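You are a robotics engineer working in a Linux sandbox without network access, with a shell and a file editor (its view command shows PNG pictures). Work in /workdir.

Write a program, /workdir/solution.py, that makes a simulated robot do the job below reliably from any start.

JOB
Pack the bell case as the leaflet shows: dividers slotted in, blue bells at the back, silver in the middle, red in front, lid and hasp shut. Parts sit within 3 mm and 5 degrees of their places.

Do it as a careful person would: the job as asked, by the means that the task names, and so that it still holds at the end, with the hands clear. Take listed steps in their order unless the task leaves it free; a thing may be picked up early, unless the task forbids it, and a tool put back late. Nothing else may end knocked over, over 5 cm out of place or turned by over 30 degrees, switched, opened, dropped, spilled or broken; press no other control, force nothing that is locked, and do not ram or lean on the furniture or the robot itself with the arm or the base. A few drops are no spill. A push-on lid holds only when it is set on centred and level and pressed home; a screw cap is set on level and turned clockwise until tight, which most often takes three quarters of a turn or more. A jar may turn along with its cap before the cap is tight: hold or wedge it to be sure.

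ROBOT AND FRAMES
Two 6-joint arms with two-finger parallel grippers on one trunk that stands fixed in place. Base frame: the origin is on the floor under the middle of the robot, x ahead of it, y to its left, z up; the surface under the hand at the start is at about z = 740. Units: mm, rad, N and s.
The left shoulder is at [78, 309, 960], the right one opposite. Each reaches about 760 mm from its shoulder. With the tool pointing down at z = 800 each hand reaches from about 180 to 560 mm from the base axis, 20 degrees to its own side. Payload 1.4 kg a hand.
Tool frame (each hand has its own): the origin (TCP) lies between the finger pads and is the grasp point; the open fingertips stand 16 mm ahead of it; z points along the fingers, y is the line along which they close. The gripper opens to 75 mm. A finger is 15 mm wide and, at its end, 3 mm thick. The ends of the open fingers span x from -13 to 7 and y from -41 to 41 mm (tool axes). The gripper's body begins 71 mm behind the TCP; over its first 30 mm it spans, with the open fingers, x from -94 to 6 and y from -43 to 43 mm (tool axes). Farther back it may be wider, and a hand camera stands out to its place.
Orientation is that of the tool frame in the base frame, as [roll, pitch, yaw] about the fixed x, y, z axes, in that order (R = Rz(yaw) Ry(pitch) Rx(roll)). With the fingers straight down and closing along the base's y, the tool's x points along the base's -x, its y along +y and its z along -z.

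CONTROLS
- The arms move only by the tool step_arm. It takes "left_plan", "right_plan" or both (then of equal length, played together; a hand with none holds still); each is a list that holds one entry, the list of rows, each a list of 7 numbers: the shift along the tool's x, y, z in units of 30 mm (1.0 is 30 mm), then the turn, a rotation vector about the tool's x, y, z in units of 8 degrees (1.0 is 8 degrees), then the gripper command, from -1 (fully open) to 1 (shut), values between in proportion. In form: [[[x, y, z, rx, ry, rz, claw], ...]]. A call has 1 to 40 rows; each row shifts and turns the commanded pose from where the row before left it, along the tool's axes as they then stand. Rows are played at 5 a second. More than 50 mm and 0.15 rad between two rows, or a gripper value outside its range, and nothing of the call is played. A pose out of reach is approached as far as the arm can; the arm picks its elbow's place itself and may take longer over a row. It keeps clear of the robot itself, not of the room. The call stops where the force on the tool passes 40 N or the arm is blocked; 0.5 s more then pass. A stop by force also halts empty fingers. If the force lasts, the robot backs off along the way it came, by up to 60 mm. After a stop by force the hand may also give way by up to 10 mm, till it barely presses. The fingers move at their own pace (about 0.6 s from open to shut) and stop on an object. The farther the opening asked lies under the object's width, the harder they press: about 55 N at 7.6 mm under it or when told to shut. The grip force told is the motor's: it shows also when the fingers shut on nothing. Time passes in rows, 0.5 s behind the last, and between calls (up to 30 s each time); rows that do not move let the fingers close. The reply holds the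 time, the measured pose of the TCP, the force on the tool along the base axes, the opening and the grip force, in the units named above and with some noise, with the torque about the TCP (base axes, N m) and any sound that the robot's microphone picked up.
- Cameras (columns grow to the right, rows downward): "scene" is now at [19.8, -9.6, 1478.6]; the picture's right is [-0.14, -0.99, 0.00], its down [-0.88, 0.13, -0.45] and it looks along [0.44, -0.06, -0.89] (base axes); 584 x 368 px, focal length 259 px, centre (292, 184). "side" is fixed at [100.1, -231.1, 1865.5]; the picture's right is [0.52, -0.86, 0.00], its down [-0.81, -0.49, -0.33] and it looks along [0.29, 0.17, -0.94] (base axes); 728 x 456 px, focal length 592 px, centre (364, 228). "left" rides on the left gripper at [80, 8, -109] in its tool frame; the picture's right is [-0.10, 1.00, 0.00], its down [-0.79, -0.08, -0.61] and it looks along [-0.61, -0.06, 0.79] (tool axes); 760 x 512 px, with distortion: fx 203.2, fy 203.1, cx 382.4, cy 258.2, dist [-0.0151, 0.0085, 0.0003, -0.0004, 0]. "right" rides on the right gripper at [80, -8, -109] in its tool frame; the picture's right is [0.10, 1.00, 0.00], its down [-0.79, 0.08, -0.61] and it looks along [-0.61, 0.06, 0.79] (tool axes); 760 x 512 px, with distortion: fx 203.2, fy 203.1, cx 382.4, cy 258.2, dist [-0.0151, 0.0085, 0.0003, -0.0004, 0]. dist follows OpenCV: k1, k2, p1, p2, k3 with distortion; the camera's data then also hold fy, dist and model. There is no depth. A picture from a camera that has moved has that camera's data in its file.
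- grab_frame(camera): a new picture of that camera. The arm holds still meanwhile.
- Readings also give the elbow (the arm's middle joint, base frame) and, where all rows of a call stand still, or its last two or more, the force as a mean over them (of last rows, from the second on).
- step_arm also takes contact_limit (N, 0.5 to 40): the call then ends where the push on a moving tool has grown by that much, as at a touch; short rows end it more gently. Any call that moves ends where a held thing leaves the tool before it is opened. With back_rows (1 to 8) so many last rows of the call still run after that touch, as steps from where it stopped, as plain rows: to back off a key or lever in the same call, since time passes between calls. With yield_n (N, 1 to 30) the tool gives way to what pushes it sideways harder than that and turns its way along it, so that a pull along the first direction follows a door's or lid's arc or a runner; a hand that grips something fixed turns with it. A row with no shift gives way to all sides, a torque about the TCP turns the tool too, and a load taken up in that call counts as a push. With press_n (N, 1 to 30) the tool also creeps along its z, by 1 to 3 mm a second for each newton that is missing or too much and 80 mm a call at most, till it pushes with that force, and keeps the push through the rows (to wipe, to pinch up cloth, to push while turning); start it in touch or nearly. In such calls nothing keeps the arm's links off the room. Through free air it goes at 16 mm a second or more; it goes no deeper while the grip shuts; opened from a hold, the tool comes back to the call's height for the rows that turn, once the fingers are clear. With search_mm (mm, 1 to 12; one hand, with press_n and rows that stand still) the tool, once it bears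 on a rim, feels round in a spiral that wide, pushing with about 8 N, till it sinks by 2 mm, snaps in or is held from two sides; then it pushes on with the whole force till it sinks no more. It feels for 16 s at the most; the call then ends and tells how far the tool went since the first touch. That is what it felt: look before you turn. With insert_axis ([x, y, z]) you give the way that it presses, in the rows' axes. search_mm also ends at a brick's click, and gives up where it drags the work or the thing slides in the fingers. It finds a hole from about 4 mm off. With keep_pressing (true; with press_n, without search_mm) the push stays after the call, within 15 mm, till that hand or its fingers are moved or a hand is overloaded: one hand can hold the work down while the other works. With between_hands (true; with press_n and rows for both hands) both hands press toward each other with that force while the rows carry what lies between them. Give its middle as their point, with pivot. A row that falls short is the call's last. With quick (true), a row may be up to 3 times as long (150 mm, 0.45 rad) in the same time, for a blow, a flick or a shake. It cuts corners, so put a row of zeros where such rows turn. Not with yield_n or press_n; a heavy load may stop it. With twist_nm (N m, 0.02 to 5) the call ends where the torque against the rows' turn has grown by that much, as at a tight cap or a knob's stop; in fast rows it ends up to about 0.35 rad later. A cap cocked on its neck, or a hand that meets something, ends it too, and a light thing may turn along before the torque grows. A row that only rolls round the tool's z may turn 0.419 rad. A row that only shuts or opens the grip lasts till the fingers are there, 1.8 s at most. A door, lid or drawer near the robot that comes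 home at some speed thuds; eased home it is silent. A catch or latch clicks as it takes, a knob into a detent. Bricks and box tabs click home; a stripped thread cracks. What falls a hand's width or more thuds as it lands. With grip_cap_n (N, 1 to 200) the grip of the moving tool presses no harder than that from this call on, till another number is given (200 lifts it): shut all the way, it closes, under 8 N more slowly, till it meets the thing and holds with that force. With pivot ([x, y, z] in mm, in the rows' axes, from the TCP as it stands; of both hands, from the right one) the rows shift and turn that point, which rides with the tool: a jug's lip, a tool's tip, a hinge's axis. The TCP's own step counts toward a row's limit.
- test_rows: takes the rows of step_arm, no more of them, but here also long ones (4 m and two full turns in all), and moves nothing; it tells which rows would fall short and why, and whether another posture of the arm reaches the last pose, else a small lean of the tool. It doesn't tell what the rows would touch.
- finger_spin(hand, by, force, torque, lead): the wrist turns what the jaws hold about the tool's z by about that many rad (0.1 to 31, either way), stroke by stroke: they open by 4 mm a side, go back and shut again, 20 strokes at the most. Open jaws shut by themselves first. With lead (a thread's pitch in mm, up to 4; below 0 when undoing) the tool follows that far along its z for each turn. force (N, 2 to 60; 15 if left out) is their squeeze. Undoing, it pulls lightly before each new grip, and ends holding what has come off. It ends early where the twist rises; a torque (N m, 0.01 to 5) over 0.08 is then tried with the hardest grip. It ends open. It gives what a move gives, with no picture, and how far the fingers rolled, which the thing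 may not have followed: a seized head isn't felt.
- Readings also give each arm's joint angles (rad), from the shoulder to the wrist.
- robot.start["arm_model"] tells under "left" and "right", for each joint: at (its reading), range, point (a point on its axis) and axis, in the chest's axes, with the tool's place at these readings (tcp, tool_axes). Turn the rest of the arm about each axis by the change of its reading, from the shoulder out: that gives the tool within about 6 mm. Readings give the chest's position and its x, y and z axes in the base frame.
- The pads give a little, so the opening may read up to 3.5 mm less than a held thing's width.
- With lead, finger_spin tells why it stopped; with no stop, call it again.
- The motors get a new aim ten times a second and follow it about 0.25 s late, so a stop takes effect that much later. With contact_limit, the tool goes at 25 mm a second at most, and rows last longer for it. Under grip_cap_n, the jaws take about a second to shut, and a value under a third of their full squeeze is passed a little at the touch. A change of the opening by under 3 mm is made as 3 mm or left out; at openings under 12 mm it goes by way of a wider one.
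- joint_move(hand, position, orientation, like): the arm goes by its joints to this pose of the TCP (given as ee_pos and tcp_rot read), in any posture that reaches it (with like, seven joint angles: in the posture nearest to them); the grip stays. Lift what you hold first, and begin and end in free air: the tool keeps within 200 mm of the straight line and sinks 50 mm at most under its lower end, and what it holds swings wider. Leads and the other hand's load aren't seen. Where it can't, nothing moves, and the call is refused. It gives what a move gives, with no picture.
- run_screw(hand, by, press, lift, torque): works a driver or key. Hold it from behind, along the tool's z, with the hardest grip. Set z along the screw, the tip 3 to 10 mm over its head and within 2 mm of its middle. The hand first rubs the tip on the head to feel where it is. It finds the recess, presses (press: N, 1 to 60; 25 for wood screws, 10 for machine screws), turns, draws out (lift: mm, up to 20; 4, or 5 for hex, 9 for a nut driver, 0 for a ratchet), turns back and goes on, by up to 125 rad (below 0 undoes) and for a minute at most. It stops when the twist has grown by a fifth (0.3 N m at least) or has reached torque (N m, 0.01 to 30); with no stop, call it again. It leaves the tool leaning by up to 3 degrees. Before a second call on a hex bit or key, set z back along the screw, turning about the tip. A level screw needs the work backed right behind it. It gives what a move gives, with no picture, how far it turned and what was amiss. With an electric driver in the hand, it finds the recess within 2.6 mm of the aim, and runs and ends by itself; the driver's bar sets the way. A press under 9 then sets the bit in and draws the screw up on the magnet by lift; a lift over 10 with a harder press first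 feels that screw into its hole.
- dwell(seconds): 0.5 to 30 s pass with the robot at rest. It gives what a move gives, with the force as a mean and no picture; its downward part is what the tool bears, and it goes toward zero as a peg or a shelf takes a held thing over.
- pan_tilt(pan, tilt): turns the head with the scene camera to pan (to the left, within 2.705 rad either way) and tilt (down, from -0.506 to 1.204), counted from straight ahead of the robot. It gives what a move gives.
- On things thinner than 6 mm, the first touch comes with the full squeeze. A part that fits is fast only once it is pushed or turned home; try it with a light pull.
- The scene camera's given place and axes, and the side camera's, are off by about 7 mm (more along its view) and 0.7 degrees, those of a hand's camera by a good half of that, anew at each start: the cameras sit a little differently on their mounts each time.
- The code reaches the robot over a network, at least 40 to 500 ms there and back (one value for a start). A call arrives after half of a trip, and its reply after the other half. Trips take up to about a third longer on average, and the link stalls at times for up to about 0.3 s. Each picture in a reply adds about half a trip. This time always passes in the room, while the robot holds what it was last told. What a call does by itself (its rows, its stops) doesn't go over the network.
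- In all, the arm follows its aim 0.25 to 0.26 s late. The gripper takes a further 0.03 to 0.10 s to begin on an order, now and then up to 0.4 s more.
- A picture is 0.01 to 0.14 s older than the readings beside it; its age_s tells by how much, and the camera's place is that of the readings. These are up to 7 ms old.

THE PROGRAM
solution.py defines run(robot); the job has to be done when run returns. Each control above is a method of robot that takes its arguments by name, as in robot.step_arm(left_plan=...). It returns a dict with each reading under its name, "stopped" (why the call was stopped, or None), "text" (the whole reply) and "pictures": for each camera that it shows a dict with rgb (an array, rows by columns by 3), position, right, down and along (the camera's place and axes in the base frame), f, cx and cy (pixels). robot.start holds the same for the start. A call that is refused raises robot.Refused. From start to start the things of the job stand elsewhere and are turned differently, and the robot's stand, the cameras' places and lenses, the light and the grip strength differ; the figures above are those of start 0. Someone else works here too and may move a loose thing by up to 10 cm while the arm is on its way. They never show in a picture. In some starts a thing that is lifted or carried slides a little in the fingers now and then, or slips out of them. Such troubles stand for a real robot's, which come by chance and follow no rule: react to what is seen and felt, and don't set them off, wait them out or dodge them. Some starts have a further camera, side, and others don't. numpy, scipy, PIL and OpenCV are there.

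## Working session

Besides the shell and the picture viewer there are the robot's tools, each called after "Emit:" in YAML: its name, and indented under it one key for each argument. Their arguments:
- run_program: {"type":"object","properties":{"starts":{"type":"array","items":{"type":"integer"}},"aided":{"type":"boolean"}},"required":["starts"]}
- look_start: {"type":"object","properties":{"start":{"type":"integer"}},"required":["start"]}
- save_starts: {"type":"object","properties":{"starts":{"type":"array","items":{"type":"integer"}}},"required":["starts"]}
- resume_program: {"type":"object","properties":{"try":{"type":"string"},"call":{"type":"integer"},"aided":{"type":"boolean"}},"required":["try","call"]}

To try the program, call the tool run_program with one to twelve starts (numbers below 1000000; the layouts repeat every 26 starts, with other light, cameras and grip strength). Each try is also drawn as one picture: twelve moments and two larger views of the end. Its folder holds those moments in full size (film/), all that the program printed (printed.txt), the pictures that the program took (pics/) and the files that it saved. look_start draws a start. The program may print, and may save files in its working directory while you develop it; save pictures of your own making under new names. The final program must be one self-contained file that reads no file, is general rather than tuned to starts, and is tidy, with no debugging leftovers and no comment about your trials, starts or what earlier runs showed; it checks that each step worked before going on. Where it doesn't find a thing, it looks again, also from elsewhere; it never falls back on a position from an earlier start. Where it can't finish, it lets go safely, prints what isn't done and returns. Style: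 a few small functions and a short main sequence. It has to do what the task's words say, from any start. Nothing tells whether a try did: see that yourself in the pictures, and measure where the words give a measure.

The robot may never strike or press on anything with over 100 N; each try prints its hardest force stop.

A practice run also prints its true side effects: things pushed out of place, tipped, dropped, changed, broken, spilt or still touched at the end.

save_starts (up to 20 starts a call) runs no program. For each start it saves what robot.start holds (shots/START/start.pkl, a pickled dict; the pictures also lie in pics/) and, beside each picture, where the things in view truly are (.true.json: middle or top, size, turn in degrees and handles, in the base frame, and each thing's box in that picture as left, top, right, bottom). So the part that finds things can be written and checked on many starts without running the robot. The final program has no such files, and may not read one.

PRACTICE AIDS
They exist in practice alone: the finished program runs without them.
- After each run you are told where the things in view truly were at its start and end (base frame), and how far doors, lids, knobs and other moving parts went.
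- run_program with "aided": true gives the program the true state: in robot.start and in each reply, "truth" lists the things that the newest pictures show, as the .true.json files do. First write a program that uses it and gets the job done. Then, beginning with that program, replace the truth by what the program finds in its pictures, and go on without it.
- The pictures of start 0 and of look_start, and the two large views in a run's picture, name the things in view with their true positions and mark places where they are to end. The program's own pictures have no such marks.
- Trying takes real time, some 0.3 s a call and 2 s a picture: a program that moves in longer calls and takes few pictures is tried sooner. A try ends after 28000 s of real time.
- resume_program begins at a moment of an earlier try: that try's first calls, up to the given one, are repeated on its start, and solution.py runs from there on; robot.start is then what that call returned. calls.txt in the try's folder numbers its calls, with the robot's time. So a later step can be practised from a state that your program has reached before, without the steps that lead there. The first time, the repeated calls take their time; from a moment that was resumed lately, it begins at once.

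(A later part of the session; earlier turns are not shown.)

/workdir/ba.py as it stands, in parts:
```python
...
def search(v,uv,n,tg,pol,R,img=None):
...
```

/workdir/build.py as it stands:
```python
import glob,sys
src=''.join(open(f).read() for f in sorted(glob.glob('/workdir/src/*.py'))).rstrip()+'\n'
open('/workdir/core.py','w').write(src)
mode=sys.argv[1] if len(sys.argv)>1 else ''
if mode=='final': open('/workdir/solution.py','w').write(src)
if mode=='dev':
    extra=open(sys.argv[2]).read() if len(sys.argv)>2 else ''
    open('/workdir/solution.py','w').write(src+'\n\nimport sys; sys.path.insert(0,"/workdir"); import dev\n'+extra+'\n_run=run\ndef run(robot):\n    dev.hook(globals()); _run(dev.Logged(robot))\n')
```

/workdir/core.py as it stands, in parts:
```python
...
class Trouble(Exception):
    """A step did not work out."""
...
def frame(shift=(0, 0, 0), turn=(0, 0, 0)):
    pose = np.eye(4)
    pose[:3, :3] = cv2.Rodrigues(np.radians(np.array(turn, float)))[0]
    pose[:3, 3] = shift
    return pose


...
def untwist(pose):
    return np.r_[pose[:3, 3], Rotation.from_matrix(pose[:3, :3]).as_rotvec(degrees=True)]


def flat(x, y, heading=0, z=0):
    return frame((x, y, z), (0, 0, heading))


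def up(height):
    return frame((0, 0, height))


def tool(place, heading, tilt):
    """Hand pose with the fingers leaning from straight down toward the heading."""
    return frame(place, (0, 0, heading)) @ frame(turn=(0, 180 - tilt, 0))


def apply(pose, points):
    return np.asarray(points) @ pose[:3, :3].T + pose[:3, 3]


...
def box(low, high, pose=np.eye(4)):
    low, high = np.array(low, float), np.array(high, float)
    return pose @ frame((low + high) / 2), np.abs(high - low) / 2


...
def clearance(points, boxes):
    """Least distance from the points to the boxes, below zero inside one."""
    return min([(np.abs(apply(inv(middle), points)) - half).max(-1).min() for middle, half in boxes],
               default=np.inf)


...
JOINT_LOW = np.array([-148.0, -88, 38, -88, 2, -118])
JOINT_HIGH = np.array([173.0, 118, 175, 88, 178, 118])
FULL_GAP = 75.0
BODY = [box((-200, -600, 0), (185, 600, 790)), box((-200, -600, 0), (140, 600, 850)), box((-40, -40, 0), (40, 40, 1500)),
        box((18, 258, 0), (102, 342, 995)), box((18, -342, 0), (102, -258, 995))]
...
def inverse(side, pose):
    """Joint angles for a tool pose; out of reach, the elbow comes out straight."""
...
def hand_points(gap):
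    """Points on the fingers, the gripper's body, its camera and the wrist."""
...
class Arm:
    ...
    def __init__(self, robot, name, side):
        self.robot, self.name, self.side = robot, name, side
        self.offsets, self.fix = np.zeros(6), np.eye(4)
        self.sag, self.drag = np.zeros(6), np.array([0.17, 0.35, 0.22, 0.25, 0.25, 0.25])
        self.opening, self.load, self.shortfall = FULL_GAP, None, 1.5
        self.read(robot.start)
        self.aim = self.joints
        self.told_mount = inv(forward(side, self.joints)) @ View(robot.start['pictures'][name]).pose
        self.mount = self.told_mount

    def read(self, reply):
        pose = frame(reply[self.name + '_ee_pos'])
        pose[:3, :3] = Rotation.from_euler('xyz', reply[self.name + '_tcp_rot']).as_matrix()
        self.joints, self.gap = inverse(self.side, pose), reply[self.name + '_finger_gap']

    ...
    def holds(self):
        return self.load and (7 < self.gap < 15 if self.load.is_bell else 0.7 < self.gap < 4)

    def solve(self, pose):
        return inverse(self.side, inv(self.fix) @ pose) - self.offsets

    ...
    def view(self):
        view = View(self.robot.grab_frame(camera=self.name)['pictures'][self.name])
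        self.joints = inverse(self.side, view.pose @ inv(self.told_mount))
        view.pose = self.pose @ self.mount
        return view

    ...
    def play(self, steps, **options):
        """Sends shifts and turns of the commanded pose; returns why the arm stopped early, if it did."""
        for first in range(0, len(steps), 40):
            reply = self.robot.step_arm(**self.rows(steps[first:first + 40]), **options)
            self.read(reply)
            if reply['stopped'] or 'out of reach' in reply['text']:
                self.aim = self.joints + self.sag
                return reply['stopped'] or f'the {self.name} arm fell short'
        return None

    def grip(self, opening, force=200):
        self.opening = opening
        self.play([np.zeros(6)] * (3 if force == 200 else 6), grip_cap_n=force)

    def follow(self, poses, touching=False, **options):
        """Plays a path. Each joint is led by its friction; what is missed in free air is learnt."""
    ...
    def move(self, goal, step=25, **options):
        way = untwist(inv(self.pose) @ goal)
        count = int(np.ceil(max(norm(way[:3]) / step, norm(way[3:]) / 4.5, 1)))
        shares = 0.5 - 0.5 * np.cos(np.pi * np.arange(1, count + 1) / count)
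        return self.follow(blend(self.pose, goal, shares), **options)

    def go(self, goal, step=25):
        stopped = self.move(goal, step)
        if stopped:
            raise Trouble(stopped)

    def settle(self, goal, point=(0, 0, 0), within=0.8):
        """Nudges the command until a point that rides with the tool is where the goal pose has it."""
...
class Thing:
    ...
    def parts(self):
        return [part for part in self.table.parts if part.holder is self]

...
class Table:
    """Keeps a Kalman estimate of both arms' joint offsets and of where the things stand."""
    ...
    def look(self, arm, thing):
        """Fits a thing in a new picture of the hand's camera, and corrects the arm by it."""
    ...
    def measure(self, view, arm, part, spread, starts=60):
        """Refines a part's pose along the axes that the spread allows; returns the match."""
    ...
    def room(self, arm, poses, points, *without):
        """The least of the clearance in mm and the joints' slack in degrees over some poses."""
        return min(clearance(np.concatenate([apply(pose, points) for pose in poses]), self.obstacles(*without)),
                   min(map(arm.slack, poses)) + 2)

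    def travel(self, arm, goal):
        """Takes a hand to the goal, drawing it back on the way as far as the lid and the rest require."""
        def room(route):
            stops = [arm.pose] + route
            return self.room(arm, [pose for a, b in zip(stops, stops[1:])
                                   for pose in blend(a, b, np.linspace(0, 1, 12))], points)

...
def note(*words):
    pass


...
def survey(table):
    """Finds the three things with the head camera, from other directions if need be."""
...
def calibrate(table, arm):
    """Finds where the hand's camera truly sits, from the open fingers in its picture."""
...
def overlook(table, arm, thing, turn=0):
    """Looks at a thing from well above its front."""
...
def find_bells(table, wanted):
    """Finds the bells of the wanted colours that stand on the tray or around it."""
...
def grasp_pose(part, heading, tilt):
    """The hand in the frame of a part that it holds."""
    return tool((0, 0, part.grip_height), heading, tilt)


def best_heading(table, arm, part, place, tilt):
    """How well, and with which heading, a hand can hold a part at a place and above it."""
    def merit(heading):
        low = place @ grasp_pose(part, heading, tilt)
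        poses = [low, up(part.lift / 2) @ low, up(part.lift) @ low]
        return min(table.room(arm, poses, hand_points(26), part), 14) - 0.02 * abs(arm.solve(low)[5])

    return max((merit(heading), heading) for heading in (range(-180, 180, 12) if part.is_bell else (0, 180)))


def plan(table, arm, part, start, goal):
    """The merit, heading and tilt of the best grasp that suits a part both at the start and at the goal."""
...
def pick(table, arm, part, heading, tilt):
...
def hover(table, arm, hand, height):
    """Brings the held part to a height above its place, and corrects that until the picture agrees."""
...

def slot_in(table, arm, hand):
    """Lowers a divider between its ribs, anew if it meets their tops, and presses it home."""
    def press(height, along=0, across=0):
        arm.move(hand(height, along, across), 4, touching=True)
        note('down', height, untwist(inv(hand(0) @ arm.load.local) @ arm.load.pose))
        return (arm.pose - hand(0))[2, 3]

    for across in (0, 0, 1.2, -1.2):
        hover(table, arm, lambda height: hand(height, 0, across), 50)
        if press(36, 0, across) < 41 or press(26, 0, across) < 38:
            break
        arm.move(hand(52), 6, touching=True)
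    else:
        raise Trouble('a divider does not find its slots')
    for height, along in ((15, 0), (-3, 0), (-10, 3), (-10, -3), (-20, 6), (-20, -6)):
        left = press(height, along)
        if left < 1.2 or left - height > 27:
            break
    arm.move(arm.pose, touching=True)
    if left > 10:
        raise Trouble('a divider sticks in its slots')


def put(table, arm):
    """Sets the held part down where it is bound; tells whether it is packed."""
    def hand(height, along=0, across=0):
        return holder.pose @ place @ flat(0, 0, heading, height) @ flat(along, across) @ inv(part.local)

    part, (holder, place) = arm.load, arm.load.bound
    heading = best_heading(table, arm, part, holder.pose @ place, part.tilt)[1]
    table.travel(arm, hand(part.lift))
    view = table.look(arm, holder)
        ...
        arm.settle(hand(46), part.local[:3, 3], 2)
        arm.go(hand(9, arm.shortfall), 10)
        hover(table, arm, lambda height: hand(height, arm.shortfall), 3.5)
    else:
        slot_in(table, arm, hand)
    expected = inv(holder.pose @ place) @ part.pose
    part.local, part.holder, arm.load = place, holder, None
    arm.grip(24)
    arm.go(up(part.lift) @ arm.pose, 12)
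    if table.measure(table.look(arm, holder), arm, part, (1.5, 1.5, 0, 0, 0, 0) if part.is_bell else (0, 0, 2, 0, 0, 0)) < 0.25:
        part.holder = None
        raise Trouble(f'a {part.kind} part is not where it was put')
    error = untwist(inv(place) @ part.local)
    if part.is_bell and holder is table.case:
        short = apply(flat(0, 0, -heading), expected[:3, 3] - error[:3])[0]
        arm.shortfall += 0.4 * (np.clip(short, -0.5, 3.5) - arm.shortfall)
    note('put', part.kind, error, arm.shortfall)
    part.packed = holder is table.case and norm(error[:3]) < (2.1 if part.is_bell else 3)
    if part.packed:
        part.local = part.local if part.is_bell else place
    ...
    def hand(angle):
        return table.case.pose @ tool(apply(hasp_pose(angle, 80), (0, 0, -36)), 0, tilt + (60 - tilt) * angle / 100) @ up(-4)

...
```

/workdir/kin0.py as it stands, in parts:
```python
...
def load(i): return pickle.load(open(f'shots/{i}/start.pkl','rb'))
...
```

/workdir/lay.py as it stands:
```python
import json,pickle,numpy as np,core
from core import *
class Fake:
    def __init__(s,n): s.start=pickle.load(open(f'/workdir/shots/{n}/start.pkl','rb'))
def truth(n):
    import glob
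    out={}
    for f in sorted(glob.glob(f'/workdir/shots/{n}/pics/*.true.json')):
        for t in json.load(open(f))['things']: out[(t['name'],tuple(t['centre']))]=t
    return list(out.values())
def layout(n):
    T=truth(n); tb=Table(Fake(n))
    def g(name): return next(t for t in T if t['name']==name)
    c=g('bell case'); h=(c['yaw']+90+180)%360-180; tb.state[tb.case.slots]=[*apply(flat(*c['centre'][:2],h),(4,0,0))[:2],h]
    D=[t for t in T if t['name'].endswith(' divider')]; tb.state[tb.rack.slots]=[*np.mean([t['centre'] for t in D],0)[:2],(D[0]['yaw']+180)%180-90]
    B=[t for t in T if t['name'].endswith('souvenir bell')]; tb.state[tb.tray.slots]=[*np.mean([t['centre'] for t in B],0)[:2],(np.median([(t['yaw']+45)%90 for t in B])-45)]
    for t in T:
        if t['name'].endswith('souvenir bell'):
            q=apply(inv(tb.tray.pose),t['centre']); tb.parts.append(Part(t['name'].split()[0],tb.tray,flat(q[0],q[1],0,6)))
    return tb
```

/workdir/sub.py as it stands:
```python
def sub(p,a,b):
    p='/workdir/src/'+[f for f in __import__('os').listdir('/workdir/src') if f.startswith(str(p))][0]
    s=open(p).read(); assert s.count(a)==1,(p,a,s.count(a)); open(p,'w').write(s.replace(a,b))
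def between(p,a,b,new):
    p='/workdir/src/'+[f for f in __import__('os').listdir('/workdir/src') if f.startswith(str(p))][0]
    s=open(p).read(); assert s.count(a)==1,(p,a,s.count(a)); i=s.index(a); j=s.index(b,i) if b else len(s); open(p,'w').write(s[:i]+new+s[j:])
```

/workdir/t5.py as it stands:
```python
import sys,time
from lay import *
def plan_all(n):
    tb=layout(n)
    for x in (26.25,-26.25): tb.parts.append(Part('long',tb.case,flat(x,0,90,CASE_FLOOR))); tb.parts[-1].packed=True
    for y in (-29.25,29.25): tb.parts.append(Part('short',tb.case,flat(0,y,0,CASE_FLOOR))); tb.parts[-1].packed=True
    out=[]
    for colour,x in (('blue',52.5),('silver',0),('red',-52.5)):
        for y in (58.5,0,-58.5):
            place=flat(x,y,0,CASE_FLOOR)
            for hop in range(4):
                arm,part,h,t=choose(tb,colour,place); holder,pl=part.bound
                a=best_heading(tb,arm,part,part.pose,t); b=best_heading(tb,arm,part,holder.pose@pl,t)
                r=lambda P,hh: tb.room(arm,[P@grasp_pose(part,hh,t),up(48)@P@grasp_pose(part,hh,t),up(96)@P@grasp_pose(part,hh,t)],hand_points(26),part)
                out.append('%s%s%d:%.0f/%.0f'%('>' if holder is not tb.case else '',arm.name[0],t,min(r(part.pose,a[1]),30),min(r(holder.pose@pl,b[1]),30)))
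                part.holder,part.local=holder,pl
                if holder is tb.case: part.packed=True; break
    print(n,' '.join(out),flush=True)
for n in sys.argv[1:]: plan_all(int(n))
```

```bash
cd /workdir && python3 build.py && python3 - <<'E'
import pickle,re
from core import *
np.set_printoptions(precision=0,suppress=True,linewidth=200)
o=pickle.load(open('runs/023_start0/reach.pkl','rb'))
for y,h,t,txt in o:
    m=re.search(r'\(row (\d+): ([^;]*); short by ([\d.]+)',txt)
    if not m: print(y,h,t,'ok'); continue
    r=int(m[1]); 
    x=400-10*(r-3)+float(m[3]) if r>=3 else None
    if x is None: print(y,h,t,m[0]); continue
    P=tool((x,y,816),h,t); pts=apply(P,hand_points(75)); j=inverse(-1,P)
    cam=apply(P,(80,-8,-109)); wr=apply(P,(-44,0,-166.3))
    print(y,h,t,'x',x,m[2][:34],'clear %.0f'%clearance(pts,BODY),'cam',cam,'wrist',wr,'slack %.0f'%min((j-JOINT_LOW).min(),(JOINT_HIGH-j).min()), re.search(r'short: ([^(]*)',txt)[1][:30])
E
```

```text
-380 -60 24 x 230.0 the arm would meet the robot's bod clear 10 cam [ 164. -282.  883.] wrist [ 216. -356.  986.] slack 16 row 21, 22, 23 
-380 -60 32 x 234.0 the arm would meet the robot's bod clear -0 cam [ 164. -275.  866.] wrist [ 209. -336.  980.] slack 12 row 20, 21, 22, 23 
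-380 -60 40 x 260.0 the arm would meet the robot's bod clear 13 cam [ 187. -270.  848.] wrist [ 223. -317.  972.] slack 12 row 18, 19, 20, 21, 22, 23 
-380 -30 24 x 234.0 the arm would meet the robot's bod clear -8 cam [ 128. -328.  883.] wrist [ 210. -366.  986.] slack 14 row 20, 21, 22, 23 
-380 -30 32 x 275.0 the arm would meet the robot's bod clear 4 cam [ 162. -324.  866.] wrist [ 231. -355.  980.] slack 14 row 16, 18, 19, 20, 21, 22, 23
-380 -30 40 x 311.0 the arm would meet the robot's bod clear 18 cam [ 193. -321.  848.] wrist [ 248. -343.  972.] slack 14 row 13, 14, 15, 16, 17, 18, 19
-380 0 24 x 224.0 the arm would meet the robot's bod clear 6 cam [ 107. -388.  883.] wrist [ 197. -380.  986.] slack 14 row 21, 22, 23 
-380 0 32 x 295.0 the arm would meet the robot's bod clear 4 cam [ 169. -388.  866.] wrist [ 244. -380.  980.] slack 19 row 14, 15, 16, 17, 18, 19, 20
-380 0 40 x 322.0 the arm would meet the robot's bod clear 24 cam [ 191. -388.  848.] wrist [ 249. -380.  972.] slack 16 row 12, 13, 14, 15, 16, 17, 18
-380 30 24 x 215.0 the arm would meet the robot's bod clear 11 cam [ 117. -446.  883.] wrist [ 191. -394.  986.] slack 18 row 22, 23 
-380 30 32 x 221.0 the arm would meet the robot's bod clear -4 cam [ 116. -450.  866.] wrist [ 177. -405.  980.] slack 16 row 22, 23 
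-380 30 40 x 231.0 the arm would meet the robot's bod clear -23 cam [ 121. -453.  848.] wrist [ 168. -417.  972.] slack 15 row 21, 22, 23 
-380 60 24 x 230.0 the arm would meet the robot's bod clear 10 cam [ 178. -486.  883.] wrist [ 216. -404.  986.] slack 24 row 21, 22, 23 
-380 60 32 x 235.0 the arm would meet the robot's bod clear 1 cam [ 179. -493.  866.] wrist [ 210. -424.  980.] slack 17 row 20, 21, 22, 23 
-380 60 40 x 240.0 the arm would meet the robot's bod clear -7 cam [ 181. -498.  848.] wrist [ 203. -443.  972.] slack 9 row 20, 21, 22, 23 
-380 90 24 x 280.0 joint 6 at its end (1 is at the sh clear 50 cam [ 288. -497.  883.] wrist [ 280. -407.  986.] slack -0 row 16, 17, 18, 19, 20, 21, 22
-380 90 32 x 341.0 joint 6 at its end (1 is at the sh clear 94 cam [ 349. -506.  866.] wrist [ 341. -431.  980.] slack -1 row 10, 11, 12, 13, 14, 15, 16
-380 90 40 x 420.0 joint 6 at its end (1 is at the sh clear 172 cam [ 428. -511.  848.] wrist [ 420. -453.  972.] slack -1 row 3, 4, 5, 6, 7, 8, 9, 10, 1
-300 -60 24 x 230.0 the arm would meet the robot's bod clear 10 cam [ 164. -202.  883.] wrist [ 216. -276.  986.] slack 17 row 21, 22, 23 
-300 -60 32 x 232.0 the arm would meet the robot's bod clear -2 cam [ 162. -195.  866.] wrist [ 207. -256.  980.] slack 16 row 21, 22, 23 
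-300 -60 40 x 260.0 the arm would meet the robot's bod clear 13 cam [ 187. -190.  848.] wrist [ 223. -237.  972.] slack 19 row 18, 19, 20, 21, 22, 23 
-300 -30 24 x 228.0 the arm would meet the robot's bod clear -1 cam [ 122. -248.  883.] wrist [ 204. -286.  986.] slack 12 row 21, 22, 23 
-300 -30 32 x 275.0 the arm would meet the robot's bod clear 4 cam [ 162. -244.  866.] wrist [ 231. -275.  980.] slack 15 row 16, 17, 18, 19, 20, 21, 22
-300 -30 40 x 311.0 the arm would meet the robot's bod clear 18 cam [ 193. -241.  848.] wrist [ 248. -263.  972.] slack 15 row 13, 14, 15, 16, 17, 18, 19
-300 0 24 x 246.0 the arm would meet the robot's bod clear -4 cam [ 129. -308.  883.] wrist [ 219. -300.  986.] slack 13 row 19, 20, 21, 22, 23 
-300 0 32 x 294.0 the arm would meet the robot's bod clear 4 cam [ 168. -308.  866.] wrist [ 243. -300.  980.] slack 15 row 14, 15, 16, 17, 18, 19, 20
-300 0 40 x 322.0 the arm would meet the robot's bod clear 24 cam [ 191. -308.  848.] wrist [ 249. -300.  972.] slack 12 row 12, 13, 14, 15, 16, 17, 18
-300 30 24 x 215.0 the arm would meet the robot's bod clear -6 cam [ 117. -366.  883.] wrist [ 191. -314.  986.] slack 10 row 22, 23 
-300 30 32 x 276.0 the arm would meet the robot's bod clear 4 cam [ 171. -370.  866.] wrist [ 232. -325.  980.] slack 15 row 16, 18, 19, 20, 21, 22, 23
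-300 30 40 x 301.0 the arm would meet the robot's bod clear 8 cam [ 191. -373.  848.] wrist [ 238. -337.  972.] slack 13 row 14, 15, 16, 17, 18, 19, 20
-300 60 24 x 230.0 the arm would meet the robot's bod clear 10 cam [ 178. -406.  883.] wrist [ 216. -324.  986.] slack 17 row 21, 22, 23 
-300 60 32 x 235.0 the arm would meet the robot's bod clear 1 cam [ 179. -413.  866.] wrist [ 210. -344.  980.] slack 16 row 20, 21, 22, 23 
-300 60 40 x 242.0 the arm would meet the robot's bod clear -5 cam [ 183. -418.  848.] wrist [ 205. -363.  972.] slack 17 row 20, 21, 22, 23 
-300 90 24 x 225.0 the arm would meet the robot's bod clear 9 cam [ 233. -417.  883.] wrist [ 225. -327.  986.] slack 18 row 21, 22, 23 
-300 90 32 x 226.0 the arm would meet the robot's bod clear 9 cam [ 234. -426.  866.] wrist [ 226. -351.  980.] slack 8 row 21, 22, 23 
-300 90 40 x 237.0 joint 6 at its end (1 is at the sh clear 12 cam [ 245. -431.  848.] wrist [ 237. -373.  972.] slack -0 row 20, 21, 22, 23 
-220 -60 24 x 230.0 the arm would meet the robot's bod clear 10 cam [ 164. -122.  883.] wrist [ 216. -196.  986.] slack 24 row 21, 22, 23 
-220 -60 32 x 232.0 the arm would meet the robot's bod clear -2 cam [ 162. -115.  866.] wrist [ 207. -176.  980.] slack 16 row 21, 22, 23 
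-220 -60 40 x 260.0 the arm would meet the robot's bod clear 13 cam [ 187. -110.  848.] wrist [ 223. -157.  972.] slack 13 row 18, 19, 20, 21, 22, 23 
-220 -30 24 x 214.0 the arm would meet the robot's bod clear 10 cam [ 108. -168.  883.] wrist [ 190. -206.  986.] slack 17 row 22, 23 
-220 -30 32 x 275.0 the arm would meet the robot's bod clear 4 cam [ 162. -164.  866.] wrist [ 231. -195.  980.] slack 23 row 16, 22, 23 
-220 -30 40 x 311.0 the arm would meet the robot's bod clear 18 cam [ 193. -161.  848.] wrist [ 248. -183.  972.] slack 25 row 13, 14, 15, 16, 17, 18, 19
-220 0 24 x 234.0 the arm would meet the robot's bod clear 6 cam [ 117. -228.  883.] wrist [ 207. -220.  986.] slack 16 row 20, 21, 22, 23 
-220 0 32 x 294.0 the arm would meet the robot's bod clear 4 cam [ 168. -228.  866.] wrist [ 243. -220.  980.] slack 19 row 14, 15, 16, 17, 18, 19, 20
-220 0 40 x 321.0 the arm would meet the robot's bod clear 23 cam [ 190. -228.  848.] wrist [ 248. -220.  972.] slack 16 row 12, 13, 14, 15, 16, 17, 18
-220 30 24 x 226.0 the arm would meet the robot's bod clear -8 cam [ 128. -286.  883.] wrist [ 202. -234.  986.] slack 13 row 21, 22, 23 
-220 30 32 x 276.0 the arm would meet the robot's bod clear 4 cam [ 171. -290.  866.] wrist [ 232. -245.  980.] slack 14 row 16, 19, 20, 21, 22, 23 
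-220 30 40 x 301.0 the arm would meet the robot's bod clear 8 cam [ 191. -293.  848.] wrist [ 238. -257.  972.] slack 12 row 14, 15, 16, 17, 18, 19, 20
-220 60 24 x 230.0 the arm would meet the robot's bod clear 10 cam [ 178. -326.  883.] wrist [ 216. -244.  986.] slack 16 row 21, 22, 23 
-220 60 32 x 235.0 the arm would meet the robot's bod clear 1 cam [ 179. -333.  866.] wrist [ 210. -264.  980.] slack 12 row 20, 21, 22, 23 
-220 60 40 x 244.0 the arm would meet the robot's bod clear -3 cam [ 185. -338.  848.] wrist [ 207. -283.  972.] slack 9 row 19, 20, 21, 22, 23 
-220 90 24 x 225.0 the arm would meet the robot's bod clear 9 cam [ 233. -337.  883.] wrist [ 225. -247.  986.] slack 21 row 21, 22, 23 
-220 90 32 x 226.0 the arm would meet the robot's bod clear 9 cam [ 234. -346.  866.] wrist [ 226. -271.  980.] slack 19 row 21, 22, 23 
-220 90 40 x 227.0 the arm would meet the robot's bod clear 10 cam [ 235. -351.  848.] wrist [ 227. -293.  972.] slack 19 row 21, 22, 23 
-140 -60 24 x 230.0 the arm would meet the robot's bod clear 10 cam [164. -42. 883.] wrist [ 216. -116.  986.] slack 7 row 21, 22, 23 
-140 -60 32 x 232.0 the arm would meet the robot's bod clear -2 cam [162. -35. 866.] wrist [207. -96. 980.] slack -0 row 21, 22, 23 
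-140 -60 40 x 268.0 joint 6 at its end (1 is at the sh clear 21 cam [195. -30. 848.] wrist [231. -77. 972.] slack -0 row 17, 18, 19, 20, 21, 22, 23
-140 -30 24 x 214.0 the arm would meet the robot's bod clear 10 cam [108. -88. 883.] wrist [ 190. -126.  986.] slack 31 row 22, 23 
-140 -30 32 x 275.0 the arm would meet the robot's bod clear 4 cam [162. -84. 866.] wrist [ 231. -115.  980.] slack 37 row 16, 22, 23 
-140 -30 40 x 311.0 the arm would meet the robot's bod clear 18 cam [193. -81. 848.] wrist [ 248. -103.  972.] slack 40 row 13, 14, 15, 16, 17, 18, 19
-140 0 24 ok
-140 0 32 x 285.0 the arm would meet the robot's bod clear 4 cam [ 159. -148.  866.] wrist [ 234. -140.  980.] slack 28 row 15, 16, 17, 18, 21, 22 
-140 0 40 x 321.0 the arm would meet the robot's bod clear 23 cam [ 190. -148.  848.] wrist [ 248. -140.  972.] slack 27 row 12, 13, 14, 15, 16, 17, 18
-140 30 24 x 214.0 the arm would meet the robot's bod clear 10 cam [ 116. -206.  883.] wrist [ 190. -154.  986.] slack 21 row 22, 23 
-140 30 32 x 276.0 the arm would meet the robot's bod clear 4 cam [ 171. -210.  866.] wrist [ 232. -165.  980.] slack 22 row 16, 19, 21, 22, 23 
-140 30 40 x 301.0 the arm would meet the robot's bod clear 8 cam [ 191. -213.  848.] wrist [ 238. -177.  972.] slack 18 row 14, 15, 16, 17, 18, 19, 20
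-140 60 24 x 230.0 the arm would meet the robot's bod clear 10 cam [ 178. -246.  883.] wrist [ 216. -164.  986.] slack 23 row 21, 22, 23 
-140 60 32 x 235.0 the arm would meet the robot's bod clear 1 cam [ 179. -253.  866.] wrist [ 210. -184.  980.] slack 17 row 20, 21, 22, 23 
-140 60 40 x 244.0 the arm would meet the robot's bod clear -3 cam [ 185. -258.  848.] wrist [ 207. -203.  972.] slack 11 row 19, 20, 21, 22, 23 
-140 90 24 x 224.0 the arm would meet the robot's bod clear 9 cam [ 232. -257.  883.] wrist [ 224. -167.  986.] slack 26 row 21, 22, 23 
-140 90 32 x 226.0 the arm would meet the robot's bod clear 9 cam [ 234. -266.  866.] wrist [ 226. -191.  980.] slack 22 row 21, 22, 23 
-140 90 40 x 227.0 the arm would meet the robot's bod clear 10 cam [ 235. -271.  848.] wrist [ 227. -213.  972.] slack 18 row 21, 22, 23 
-60 -60 24 x 251.0 joint 6 at its end (1 is at the sh clear 19 cam [185.  38. 883.] wrist [237. -36. 986.] slack -0 row 19, 20, 21, 22, 23 
-60 -60 32 x 286.0 joint 6 at its end (1 is at the sh clear 41 cam [216.  45. 866.] wrist [261. -16. 980.] slack -1 row 15, 16, 17, 18, 19, 20, 21
-60 -60 40 x 330.0 joint 6 at its end (1 is at the sh clear 42 cam [257.  50. 848.] wrist [293.   3. 972.] slack -0 row 11, 12, 13, 14, 15, 16, 17
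-60 -30 24 x 214.0 the arm would meet the robot's bod clear 10 cam [108.  -8. 883.] wrist [190. -46. 986.] slack 25 row 22, 23 
-60 -30 32 x 275.0 the arm would meet the robot's bod clear 4 cam [162.  -4. 866.] wrist [231. -35. 980.] slack 31 row 16, 22, 23 
-60 -30 40 x 311.0 the arm would meet the robot's bod clear 18 cam [193.  -1. 848.] wrist [248. -23. 972.] slack 33 row 13, 14, 15, 16, 17, 18, 19
-60 0 24 ok
-60 0 32 x 294.0 the arm would meet the robot's bod clear 4 cam [168. -68. 866.] wrist [243. -60. 980.] slack 44 row 14, 15, 16, 17, 20, 21 
-60 0 40 x 321.0 the arm would meet the robot's bod clear 23 cam [190. -68. 848.] wrist [248. -60. 972.] slack 42 row 12, 13, 14, 15, 16, 17, 18
-60 30 24 x 214.0 the arm would meet the robot's bod clear 10 cam [ 116. -126.  883.] wrist [190. -74. 986.] slack 35 row 22, 23 
-60 30 32 x 276.0 the arm would meet the robot's bod clear 4 cam [ 171. -130.  866.] wrist [232. -85. 980.] slack 35 row 16, 22, 23 
-60 30 40 x 301.0 the arm would meet the robot's bod clear 8 cam [ 191. -133.  848.] wrist [238. -97. 972.] slack 31 row 14, 15, 16, 17, 18, 19, 20
-60 60 24 x 230.0 the arm would meet the robot's bod clear 10 cam [ 178. -166.  883.] wrist [216. -84. 986.] slack 36 row 21, 22, 23 
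-60 60 32 x 235.0 the arm would meet the robot's bod clear 1 cam [ 179. -173.  866.] wrist [ 210. -104.  980.] slack 28 row 20, 21, 22, 23 
-60 60 40 x 244.0 the arm would meet the robot's bod clear -3 cam [ 185. -178.  848.] wrist [ 207. -123.  972.] slack 21 row 19, 20, 21, 22, 23 
-60 90 24 x 224.0 the arm would meet the robot's bod clear 9 cam [ 232. -177.  883.] wrist [224. -87. 986.] slack 37 row 21, 22, 23 
-60 90 32 x 226.0 the arm would meet the robot's bod clear 9 cam [ 234. -186.  866.] wrist [ 226. -111.  980.] slack 31 row 21, 22, 23 
-60 90 40 x 227.0 the arm would meet the robot's bod clear 10 cam [ 235. -191.  848.] wrist [ 227. -133.  972.] slack 25 row 21, 22, 23 
20 -60 24 (row 1: joint 4 at its end (1 is at the shoulder); short by 10.0
20 -60 32 (row 1: joint 4 at its end (1 is at the shoulder); short by 12.0
20 -60 40 (row 1: joint 4 at its end (1 is at the shoulder); short by 16.0
20 -30 24 x 216.0 the arm would meet the robot's bod clear 12 cam [110.  72. 883.] wrist [192.  34. 986.] slack 19 row 22, 23 
20 -30 32 x 265.0 the arm would meet the robot's bod clear -4 cam [152.  76. 866.] wrist [221.  45. 980.] slack 22 row 17, 22, 23 
20 -30 40 x 310.0 the arm would meet the robot's bod clear 17 cam [192.  79. 848.] wrist [247.  57. 972.] slack 25 row 13, 14, 15, 16, 17, 18, 19
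20 0 24 ok
20 0 32 x 294.0 the arm would meet the robot's bod clear 4 cam [168.  12. 866.] wrist [243.  20. 980.] slack 61 row 14, 15, 16, 17, 18, 19, 23
20 0 40 x 322.0 the arm would meet the robot's bod clear 24 cam [191.  12. 848.] wrist [249.  20. 972.] slack 54 row 12, 13, 14, 15, 16, 17, 18
20 30 24 x 216.0 the arm would meet the robot's bod clear 12 cam [118. -46. 883.] wrist [192.   6. 986.] slack 53 row 22, 23 
20 30 32 x 264.0 the arm would meet the robot's bod clear -4 cam [159. -50. 866.] wrist [220.  -5. 980.] slack 50 row 17, 22, 23 
20 30 40 x 300.0 the arm would meet the robot's bod clear 7 cam [190. -53. 848.] wrist [237. -17. 972.] slack 47 row 14, 15, 16, 17, 18, 19, 20
20 60 24 x 228.0 the arm would meet the robot's bod clear 9 cam [176. -86. 883.] wrist [214.  -4. 986.] slack 52 row 21, 22, 23 
20 60 32 x 234.0 the arm would meet the robot's bod clear -0 cam [178. -93. 866.] wrist [209. -24. 980.] slack 44 row 20, 21, 22, 23 
20 60 40 x 244.0 the arm would meet the robot's bod clear -3 cam [185. -98. 848.] wrist [207. -43. 972.] slack 36 row 19, 20, 21, 22, 23 
20 90 24 x 224.0 the arm would meet the robot's bod clear 9 cam [232. -97. 883.] wrist [224.  -7. 986.] slack 53 row 21, 22, 23 
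20 90 32 x 226.0 the arm would meet the robot's bod clear 9 cam [ 234. -106.  866.] wrist [226. -31. 980.] slack 46 row 21, 22, 23 
20 90 40 x 227.0 the arm would meet the robot's bod clear 10 cam [ 235. -111.  848.] wrist [227. -53. 972.] slack 38 row 21, 22, 23 
```

```bash
cd /workdir && python3 - <<'E'
from sub import *
sub(40,"BODY = [box((-200, -600, 0), (185, 600, 790)), box((-200, -600, 0), (140, 600, 850)), box(","BODY = [box((-200, -600, 0), (200, 600, 795)), box((-200, -600, 0), (175, 600, 854)), box(")
sub(40,"self.opening, self.load, self.shortfall = FULL_GAP, None, 1.5","self.opening, self.load, self.shortfall, self.barred = FULL_GAP, None, 1.5, []")
sub(40,"""                self.aim = self.joints + self.sag
                return""","""                self.aim = self.joints + self.sag
                self.barred += [self.pose] * (self.holds() or not self.load)
                return""")
sub(60,"""        return min(table.room(arm, poses, hand_points(26), part), 14) - 0.02 * abs(arm.solve(low)[5])
""","""        novelty = [norm(apply(pose, points) - apply(barred, points), axis=1).max() - 30
                   for pose in poses for barred in arm.barred]
        return min(table.room(arm, poses, points, part), 14, *novelty) - 0.02 * abs(arm.solve(low)[5])
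""")
sub(60,"""    return max((merit(heading), heading) for heading in (range""","""    points = hand_points(26)
    return max((merit(heading), heading) for heading in (range""")
between(60,"def slot_in(","def put(",'''def slot_in(table, arm, hand):
    """Lowers a divider between its ribs, anew if it meets their tops, and presses it home."""
    def press(stages, enough):
        for height, sway in stages:
            arm.move(hand(height), 4, touching=True)
            if sway:
                arm.follow([hand(height, sway * np.cos(angle), sway * np.sin(angle)) for angle in np.arange(0, 7, 0.7)]
                           + [hand(height)], touching=True)
            left = (arm.pose - hand(0))[2, 3]
            note('down', height, untwist(inv(hand(0) @ arm.load.local) @ arm.load.pose))
            if left < enough or left - height > 27:
                break
        return left

    for _ in range(3):
        hover(table, arm, hand, 55)
        if press([(32, 0), (27, 3), (22, 5)], 37) < 37:
            break
        arm.move(hand(57), 6, touching=True)
    else:
        raise Trouble('a divider does not find its slots')
    left = press([(15, 0), (-3, 0), (-10, 3), (-18, 6)], 1.2)
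    arm.move(arm.pose, touching=True)
    if left > 12:
        raise Trouble('a divider sticks in its slots')


''')
sub(60,"""    arm.go(up(part.lift) @ arm.pose, 12)
    if table.measure(""","""    arm.go(up(part.lift) @ arm.pose, 12)
    if not part.is_bell:
        table.travel(arm, part.pose @ flat(0, 70) @ inv(part.pose) @ arm.pose)
    if table.measure(""")
E
python3 build.py dev; (python3 t5.py 0 1 2 3 4 5 6 7 8 9 10 11 12 & python3 t5.py 13 14 15 16 17 18 19 20 21 22 23 24 25; wait) | sort -n
```

```text
0 l40:22/12 r40:22/12 r40:18/6 r32:27/12 r24:27/13 r24:13/13 r24:30/11 r24:14/13 r24:19/13
1 l40:22/12 l40:22/12 r40:15/12 l24:18/13 r40:16/12 r24:21/13 r40:14/12 r32:14/12 r24:24/13
2 r40:22/12 r40:19/12 l40:12/9 r24:21/12 r24:30/13 r24:16/13 r24:30/13 r24:21/13 r24:17/13
3 l40:19/12 l40:22/12 r40:22/12 l24:26/13 r32:17/11 r24:30/13 r40:22/10 r32:16/11 r24:21/13
4 l40:19/12 l40:22/12 >r24:17/16 l40:22/11 l24:17/13 l32:19/12 >r24:16/16 l24:16/13 l24:27/13 l32:11/12 r40:30/12
5 l40:19/12 l40:22/12 >r24:16/15 l40:17/6 l24:17/13 l32:13/12 r40:22/12 r40:25/10 r32:14/12 r24:30/11
6 l40:18/12 r40:22/12 r40:22/12 r32:27/12 r24:27/13 r24:16/13 r24:30/11 r24:16/13 r24:30/13
7 l40:22/12 l40:22/12 >r24:15/17 l40:22/9 r40:22/12 r32:18/12 r24:22/12 r40:25/12 r24:16/13 r24:15/13
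8 l40:22/12 r40:22/12 r40:22/12 r32:27/11 r24:28/13 r24:15/13 r32:27/12 r24:30/13 r24:12/13
9 l40:19/12 l40:22/12 r40:22/11 l24:16/13 r40:22/12 r32:27/12 r40:26/12 r32:16/12 r24:21/13
10 r40:22/12 r40:22/12 r40:22/12 r32:27/12 r24:30/13 r24:16/13 r24:30/11 r24:30/13 r24:16/13
11 l40:22/12 r40:16/12 r40:14/12 r40:22/12 r24:14/12 r24:27/13 r32:30/11 r24:14/13 r24:20/13
12 l40:18/12 l40:22/12 >r24:16/18 l40:18/6 l24:16/13 l40:22/12 r40:22/12 l24:12/13 r40:30/12 r32:18/12
13 l40:18/12 r40:21/9 r40:22/12 r40:22/11 r32:22/12 r24:23/13 r32:27/12 r24:15/13 r24:30/13
14 r40:22/12 r40:19/12 r40:22/12 r24:18/11 r24:30/13 r24:16/13 r24:30/11 r24:15/13 r24:19/13
15 l40:19/12 l40:18/12 r40:16/10 r40:22/11 r32:18/12 r24:30/13 r32:27/11 r24:17/13 r24:21/13
16 r40:14/9 r40:19/12 r40:15/12 r32:27/12 r32:22/12 r24:27/13 r24:30/11 r24:16/13 r24:21/13
17 l40:17/12 l40:22/12 r40:22/9 l24:16/13 r40:22/11 r32:27/12 l24:12/13 r32:30/11 r24:13/13
18 l40:22/12 >r24:17/15 l40:17/12 r40:21/9 r40:22/10 r40:22/12 r32:27/12 r32:27/12 r24:16/13 r24:30/13
19 l40:18/12 l40:22/12 >r32:16/17 l40:17/12 l24:16/13 l40:22/12 r32:21/11 l24:12/13 r40:30/12 r32:16/12
20 r40:22/12 r40:19/12 r40:22/12 r24:21/11 r24:16/13 r24:30/13 r24:30/11 r24:16/13 r24:21/13
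21 l40:18/12 r40:19/12 r40:20/12 r32:17/12 r24:23/13 r24:16/13 r24:21/11 r24:17/13 r24:21/13
22 r40:22/12 r40:19/12 r40:22/12 r24:21/11 r24:30/13 r24:16/13 r24:30/12 r24:21/13 r24:16/13
23 r40:22/12 r40:22/12 l40:22/6 r32:14/12 r24:21/13 r24:13/13 r24:21/11 r24:18/13 r24:21/13
24 l40:22/12 l40:22/12 r32:21/9 l24:17/13 r40:22/12 r32:27/12 l24:21/13 r40:15/12 r32:17/11
25 l40:22/12 r40:22/12 r40:17/12 r40:14/12 r32:21/12 r24:28/13 r32:27/12 r24:17/13 r24:15/13
```

```bash
cd /workdir && python3 - <<'E'
from sub import *
sub(40,"""                self.barred += [self.pose] * (self.holds() or not self.load)
""","""                if 'out of reach' in reply['text']:
                    self.barred.append(self.pose)
""")
E
cat > x_pivot.py <<'E'
def bells(robot,cam='right'):
    r=robot.grab_frame(camera=cam); return [t for t in r['truth'] if t['name'].endswith('souvenir bell')]
def run(robot):
    table = Table(robot)
    for arm in table.arms: arm.go(tool((240, 480 * arm.side, 960), 0, 0))
    survey(table); calibrate(table, table.right); find_bells(table, ['blue', 'silver', 'red'] * 3)
    arm=table.right
    print(bells(robot)[0])
    for k,(force,gh) in enumerate(((1,76),(2,76),(1,70),(4,76),(2,82))):
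        part=sorted(table.tray.parts(),key=lambda p:norm(p.pose[:2,3]-(400,-280)))[k]
        part.grip_height=gh; heading=0; tilt=24
        grasp=grasp_pose(part,-table.state[table.tray.slots][2],tilt)
        arm.opening=26; table.travel(arm, up(96) @ part.pose @ grasp)
        table.measure(table.look(arm, table.tray), arm, part, (3,3,0,0,0,0))
        arm.go(up(34) @ part.pose @ grasp, 12); table.measure(arm.view(), arm, part, (1.5, 1.5, 1.5, 0, 0, 0))
        arm.settle(part.pose @ grasp); arm.grip(0,force); arm.grip(0,force)
        print('force',force,gh,arm.gap,robot._last['right_grip_force'])
        p=arm.pose[:3,3].copy()
        try:
            arm.go(up(110)@arm.pose,10)
            for t in (24,-10,-35,24,55,24):
                arm.go(tool(p+(0,0,110),0,t))
                b=max(bells(robot),key=lambda t:t['centre'][2]); print(t,arm.gap,robot._last['right_grip_force'],b['centre'],b['tilt'])
            arm.go(tool(p+(0,0,2),0,24),10)
        except Trouble as e: print(e)
        arm.grip(26); arm.go(up(100)@arm.pose,12)
E
python3 build.py dev x_pivot.py
```

```text
(no output)
```

Emit:
run_program:
  starts: [8]
  aided: true

```text
start 8: the program crashed; ended at 50 s after 26 calls; force stops 0; side effects: case blue1 is still touched; picture: runs/024_start8/film.png
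truly, at the start (base frame, mm): bell case middle [461.0, 29.0, 768.0], turned -99.0 degrees; long divider middle [508.0, 318.0, 767.0], turned -97.0 degrees; short divider middle [428.0, 328.0, 767.0], turned -97.0 degrees; long divider middle [468.0, 323.0, 767.0], turned -97.0 degrees; short divider middle [389.0, 333.0, 767.0], turned -97.0 degrees; blue souvenir bell middle [519.0, -220.0, 788.0], turned 91.0 degrees; blue souvenir bell middle [371.0, -299.0, 788.0], turned 91.0 degrees; blue souvenir bell middle [442.0, -147.0, 788.0], turned 91.0 degrees; silver souvenir bell middle [358.0, -140.0, 788.0], turned 114.0 degrees; silver souvenir bell middle [521.0, -295.0, 788.0], turned 91.0 degrees; silver souvenir bell middle [444.0, -222.0, 788.0], turned 91.0 degrees; red souvenir bell middle [446.0, -297.0, 788.0], turned 91.0 degrees; red souvenir bell middle [517.0, -145.0, 788.0], turned 91.0 degrees; red souvenir bell middle [369.0, -224.0, 788.0], turned 91.0 degrees; divider tray middle [448.0, 326.0, 753.0], turned -97.0 degrees; souvenir bell tray middle [444.0, -222.0, 747.0], turned -89.0 degrees
truly, at the end (base frame, mm): bell case middle [461.0, 29.0, 768.0], turned -99.0 degrees; long divider middle [508.0, 318.0, 767.0], turned -97.0 degrees; short divider middle [428.0, 328.0, 767.0], turned -97.0 degrees; long divider middle [468.0, 323.0, 767.0], turned -97.0 degrees; short divider middle [389.0, 333.0, 767.0], turned -97.0 degrees; blue souvenir bell middle [519.0, -220.0, 788.0], turned 91.0 degrees; blue souvenir bell middle [370.0, -300.0, 897.0], turned 91.0 degrees; blue souvenir bell middle [442.0, -147.0, 788.0], turned 91.0 degrees; silver souvenir bell middle [358.0, -140.0, 788.0], turned 114.0 degrees; silver souvenir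 bell middle [521.0, -295.0, 788.0], turned 91.0 degrees; silver souvenir bell middle [444.0, -222.0, 788.0], turned 91.0 degrees; red souvenir bell middle [446.0, -297.0, 788.0], turned 91.0 degrees; red souvenir bell middle [517.0, -145.0, 788.0], turned 91.0 degrees; red souvenir bell middle [369.0, -224.0, 788.0], turned 91.0 degrees; souvenir bell tray middle [444.0, -222.0, 747.0], turned -89.0 degrees; divider tray middle [448.0, 326.0, 753.0], turned -97.0 degrees
truly, parts that move: brass hasp turns from 0 (shut) to 100 (open) degrees: 80 at the start, 80 to 80 on the way, 80 at the end
{'name': 'blue souvenir bell', 'centre': [519.0, -220.0, 788.0], 'size': [40.0, 42.0, 84.0], 'yaw': 91.0, 'tilt': 0, 'foot_top_z': [746.0, 830.0]}
force 1 76 12.0 5.6
Traceback (most recent call last):
  File "solution.py", line 1147, in run
    dev.hook(globals()); _run(dev.Logged(robot))
                         ~~~~^^^^^^^^^^^^^^^^^^^
  File "solution.py", line 1140, in run
    b=max(bells(robot),key=lambda t:t['centre'][2]); print(t,arm.gap,robot._last['right_grip_force'],b['centre'],b['tilt'])
                                                                     ~~~~~~~~~~~^^^^^^^^^^^^^^^^^^^^
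KeyError: 'right_grip_force'
```

```bash
cd /workdir && python3 - <<'E'
s=open('x_pivot.py').read()
s=s.replace("""b=max(bells(robot),key=lambda t:t['centre'][2]); print(t,arm.gap,robot._last['right_grip_force'],b""","""g=robot._last['right_grip_force']; b=max(bells(robot),key=lambda t:t['centre'][2]); print(t,arm.gap,g,b""")
open('x_pivot.py','w').write(s)
E
python3 build.py dev x_pivot.py
```

```text
(no output)
```

Emit:
run_program:
  starts: [8]
  aided: true

```text
start 8: the program crashed; ended at 55 s after 29 calls; force stops 0; side effects: none; picture: runs/025_start8/film.png
truly, at the start (base frame, mm): bell case middle [461.0, 29.0, 768.0], turned -99.0 degrees; long divider middle [508.0, 318.0, 767.0], turned -97.0 degrees; short divider middle [428.0, 328.0, 767.0], turned -97.0 degrees; long divider middle [468.0, 323.0, 767.0], turned -97.0 degrees; short divider middle [389.0, 333.0, 767.0], turned -97.0 degrees; blue souvenir bell middle [519.0, -220.0, 788.0], turned 91.0 degrees; blue souvenir bell middle [371.0, -299.0, 788.0], turned 91.0 degrees; blue souvenir bell middle [442.0, -147.0, 788.0], turned 91.0 degrees; silver souvenir bell middle [358.0, -140.0, 788.0], turned 114.0 degrees; silver souvenir bell middle [521.0, -295.0, 788.0], turned 91.0 degrees; silver souvenir bell middle [444.0, -222.0, 788.0], turned 91.0 degrees; red souvenir bell middle [446.0, -297.0, 788.0], turned 91.0 degrees; red souvenir bell middle [517.0, -145.0, 788.0], turned 91.0 degrees; red souvenir bell middle [369.0, -224.0, 788.0], turned 91.0 degrees; divider tray middle [448.0, 326.0, 753.0], turned -97.0 degrees; souvenir bell tray middle [444.0, -222.0, 747.0], turned -89.0 degrees
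truly, at the end (base frame, mm): bell case middle [461.0, 29.0, 768.0], turned -99.0 degrees; long divider middle [508.0, 318.0, 767.0], turned -97.0 degrees; short divider middle [428.0, 328.0, 767.0], turned -97.0 degrees; long divider middle [468.0, 323.0, 767.0], turned -97.0 degrees; short divider middle [389.0, 333.0, 767.0], turned -97.0 degrees; blue souvenir bell middle [519.0, -220.0, 788.0], turned 91.0 degrees; blue souvenir bell middle [395.0, -320.0, 759.0], turned 76.0 degrees; blue souvenir bell middle [442.0, -147.0, 788.0], turned 91.0 degrees; silver souvenir bell middle [358.0, -140.0, 788.0], turned 114.0 degrees; silver souvenir bell middle [521.0, -295.0, 788.0], turned 91.0 degrees; silver souvenir bell middle [444.0, -222.0, 788.0], turned 91.0 degrees; red souvenir bell middle [446.0, -296.0, 788.0], turned 91.0 degrees; red souvenir bell middle [517.0, -145.0, 788.0], turned 91.0 degrees; red souvenir bell middle [369.0, -224.0, 788.0], turned 91.0 degrees; souvenir bell tray middle [444.0, -222.0, 747.0], turned -89.0 degrees; divider tray middle [448.0, 326.0, 753.0], turned -97.0 degrees
truly, parts that move: brass hasp turns from 0 (shut) to 100 (open) degrees: 80 at the start, 80 to 80 on the way, 80 at the end
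{'name': 'blue souvenir bell', 'centre': [519.0, -220.0, 788.0], 'size': [40.0, 42.0, 84.0], 'yaw': 91.0, 'tilt': 0, 'foot_top_z': [746.0, 830.0]}
force 1 76 12.0 5.2
24 12.0 4.5 [370.0, -302.0, 898.0] 0
-10 12.0 4.8 [357.0, -301.0, 904.0] 33
out of reach for the right arm
Traceback (most recent call last):
  File "solution.py", line 1147, in run
    dev.hook(globals()); _run(dev.Logged(robot))
                         ~~~~^^^^^^^^^^^^^^^^^^^
  File "solution.py", line 1143, in run
    arm.grip(26); arm.go(up(100)@arm.pose,12)
                  ~~~~~~^^^^^^^^^^^^^^^^^^^^^
  File "solution.py", line 542, in go
    raise Trouble(stopped)
<run_path>.Trouble: the right arm fell short
```

```bash
cd /workdir && cat > slips.py <<'E'
import sys,dev,glob,numpy as np
np.set_printoptions(precision=0,suppress=True,linewidth=200)
for d in sum([sorted(glob.glob(a)) for a in sys.argv[1:]],[]):
    try: L=dev.read(d)
    except Exception: continue
    for i,(n,k,r) in enumerate(L):
        if n=='step_arm' and r['stopped'] and 'left' in r['stopped'].replace('left hand','').replace('left tool','').replace('left arm',''):
            arm='left' if 'left_plan' in k else 'right'
            j=max(j for j in range(i) if L[j][0]=='step_arm' and 'grip_cap_n' in L[j][1]); g=L[j][2]
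            p=max(j for j in range(i) if L[j][0]=='step_arm')
            print(d,i,'grip call',j,arm,'grip at',np.array(g[arm+'_ee_pos']),'stop at',np.array(r[arm+'_ee_pos']),'dt %.1f'%(r['clock']-g['clock']),'rows',len(k[arm+'_plan'][0]),r['stopped'][:70], 'thud' in r['text'])
E
python3 slips.py 'runs/01[2-9]*' 'runs/02[0-2]*'
```

```text
Traceback (most recent call last):
  File "/workdir/slips.py", line 9, in <module>
    j=max(j for j in range(i) if L[j][0]=='step_arm' and 'grip_cap_n' in L[j][1]); g=L[j][2]
ValueError: max() iterable argument is empty
```

```bash
cd /workdir && python3 - <<'E'
s=open('slips.py').read()
s=s.replace("j=max(j for j in range(i) if L[j][0]=='step_arm' and 'grip_cap_n' in L[j][1]);","j=max(j for j in range(i) if L[j][0]=='step_arm' and arm+'_plan' in L[j][1] and L[j][1][arm+'_plan'][0][-1][6]<0.9)+1;")
open('slips.py','w').write(s)
E
python3 slips.py 'runs/01[2-9]*' 'runs/02[0-2]*'
```

```text
runs/012_start0 154 grip call 153 right grip at [ 387. -150.  817.] stop at [ 390. -149.  899.] dt 2.6 rows 12 stopped in row 8 (right hand): the held thing left the tool; the comma False
runs/015_start0 240 grip call 239 right grip at [ 352. -188.  814.] stop at [ 347. -189.  927.] dt 2.5 rows 12 stopped in row 11 (right hand): the held thing left the tool; the comm False
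runs/015_start24 181 grip call 180 right grip at [419. -72. 818.] stop at [417. -71. 892.] dt 2.7 rows 12 stopped in row 7 (right hand): the held thing left the tool; the comma False
runs/019_start5 257 grip call 256 left grip at [478. 129. 830.] stop at [478. 130. 924.] dt 2.9 rows 12 stopped in row 10 (left hand): the held thing left the tool; the comma False
runs/020_start21 675 grip call 674 right grip at [ 348. -246.  814.] stop at [ 352. -246.  864.] dt 1.8 rows 12 stopped in row 6 (right hand): the held thing left the tool; the comma False
runs/022_start9 288 grip call 287 right grip at [ 461. -134.  818.] stop at [ 460. -136.  890.] dt 2.0 rows 12 stopped in row 7 (right hand): the held thing left the tool; the comma False
runs/022_start9 310 grip call 309 right grip at [ 459. -134.  818.] stop at [ 459. -135.  906.] dt 2.7 rows 12 stopped in row 9 (right hand): the held thing left the tool; the comma False
runs/022_start9 378 grip call 370 left grip at [308. -73. 822.] stop at [429. 203. 822.] dt 14.0 rows 6 stopped in row 6 (left hand): the held thing left the tool; the comman False
```

```bash
cd /workdir && cat > x_drop.py <<'E'
import pickle
def run(robot):
    table = Table(robot); rng=np.random.default_rng(int(robot.start['left_ee_pos'][0]*10)); out=[]
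    for arm in table.arms: arm.go(tool((240, 480 * arm.side, 960), 0, 0))
    survey(table); calibrate(table, table.right); find_bells(table, ['blue', 'silver', 'red'] * 3)
    arm=table.right
    def shoot(turns):
        for turn in turns:
            v=overlook(table,arm,table.tray,turn)
            out.append(dict(call=robot.n,pose=v.pose,hand=arm.pose,gap=arm.gap,tray=table.tray.pose,case=table.case.pose,truth=robot._last['truth'],known=[(p.kind,p.pose) for p in table.tray.parts()]))
            pickle.dump(out,open('drops.pkl','wb'))
    parts=list(table.tray.parts()); rng.shuffle(parts); down=0
    for part in parts:
        try:
            m,h,t=plan(table,arm,part,part.pose,part.pose)
            if m<4: continue
            part.lift=rng.uniform(85,115)
            pick(table,arm,part,h,t)
            a=rng.uniform(0,6.28); lean=rng.uniform(0,22)
            arm.go(frame(arm.pose[:3,3])@frame(turn=(lean*np.cos(a),lean*np.sin(a),0))@frame(-arm.pose[:3,3])@arm.pose)
            was=part.pose
        except Trouble as e:
            print(e); was=None
        arm.grip(26); arm.load=None; table.parts.remove(part); arm.go(up(850+60-arm.pose[2,3])@arm.pose)
        shoot((0,))
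        T=[t for t in robot._last['truth'] if t['name'].endswith('souvenir bell')]
        n=sum(t['tilt']>4 for t in T)
        print(part.kind,'lift %.0f lean %.0f'%(part.lift,lean),[(t['name'][0],t['tilt'],t['centre'][2]) for t in T if t['tilt']>4],len(T))
        if n!=down: shoot((35,-30))
        down=n
E
python3 build.py dev x_drop.py
```

```text
(no output)
```

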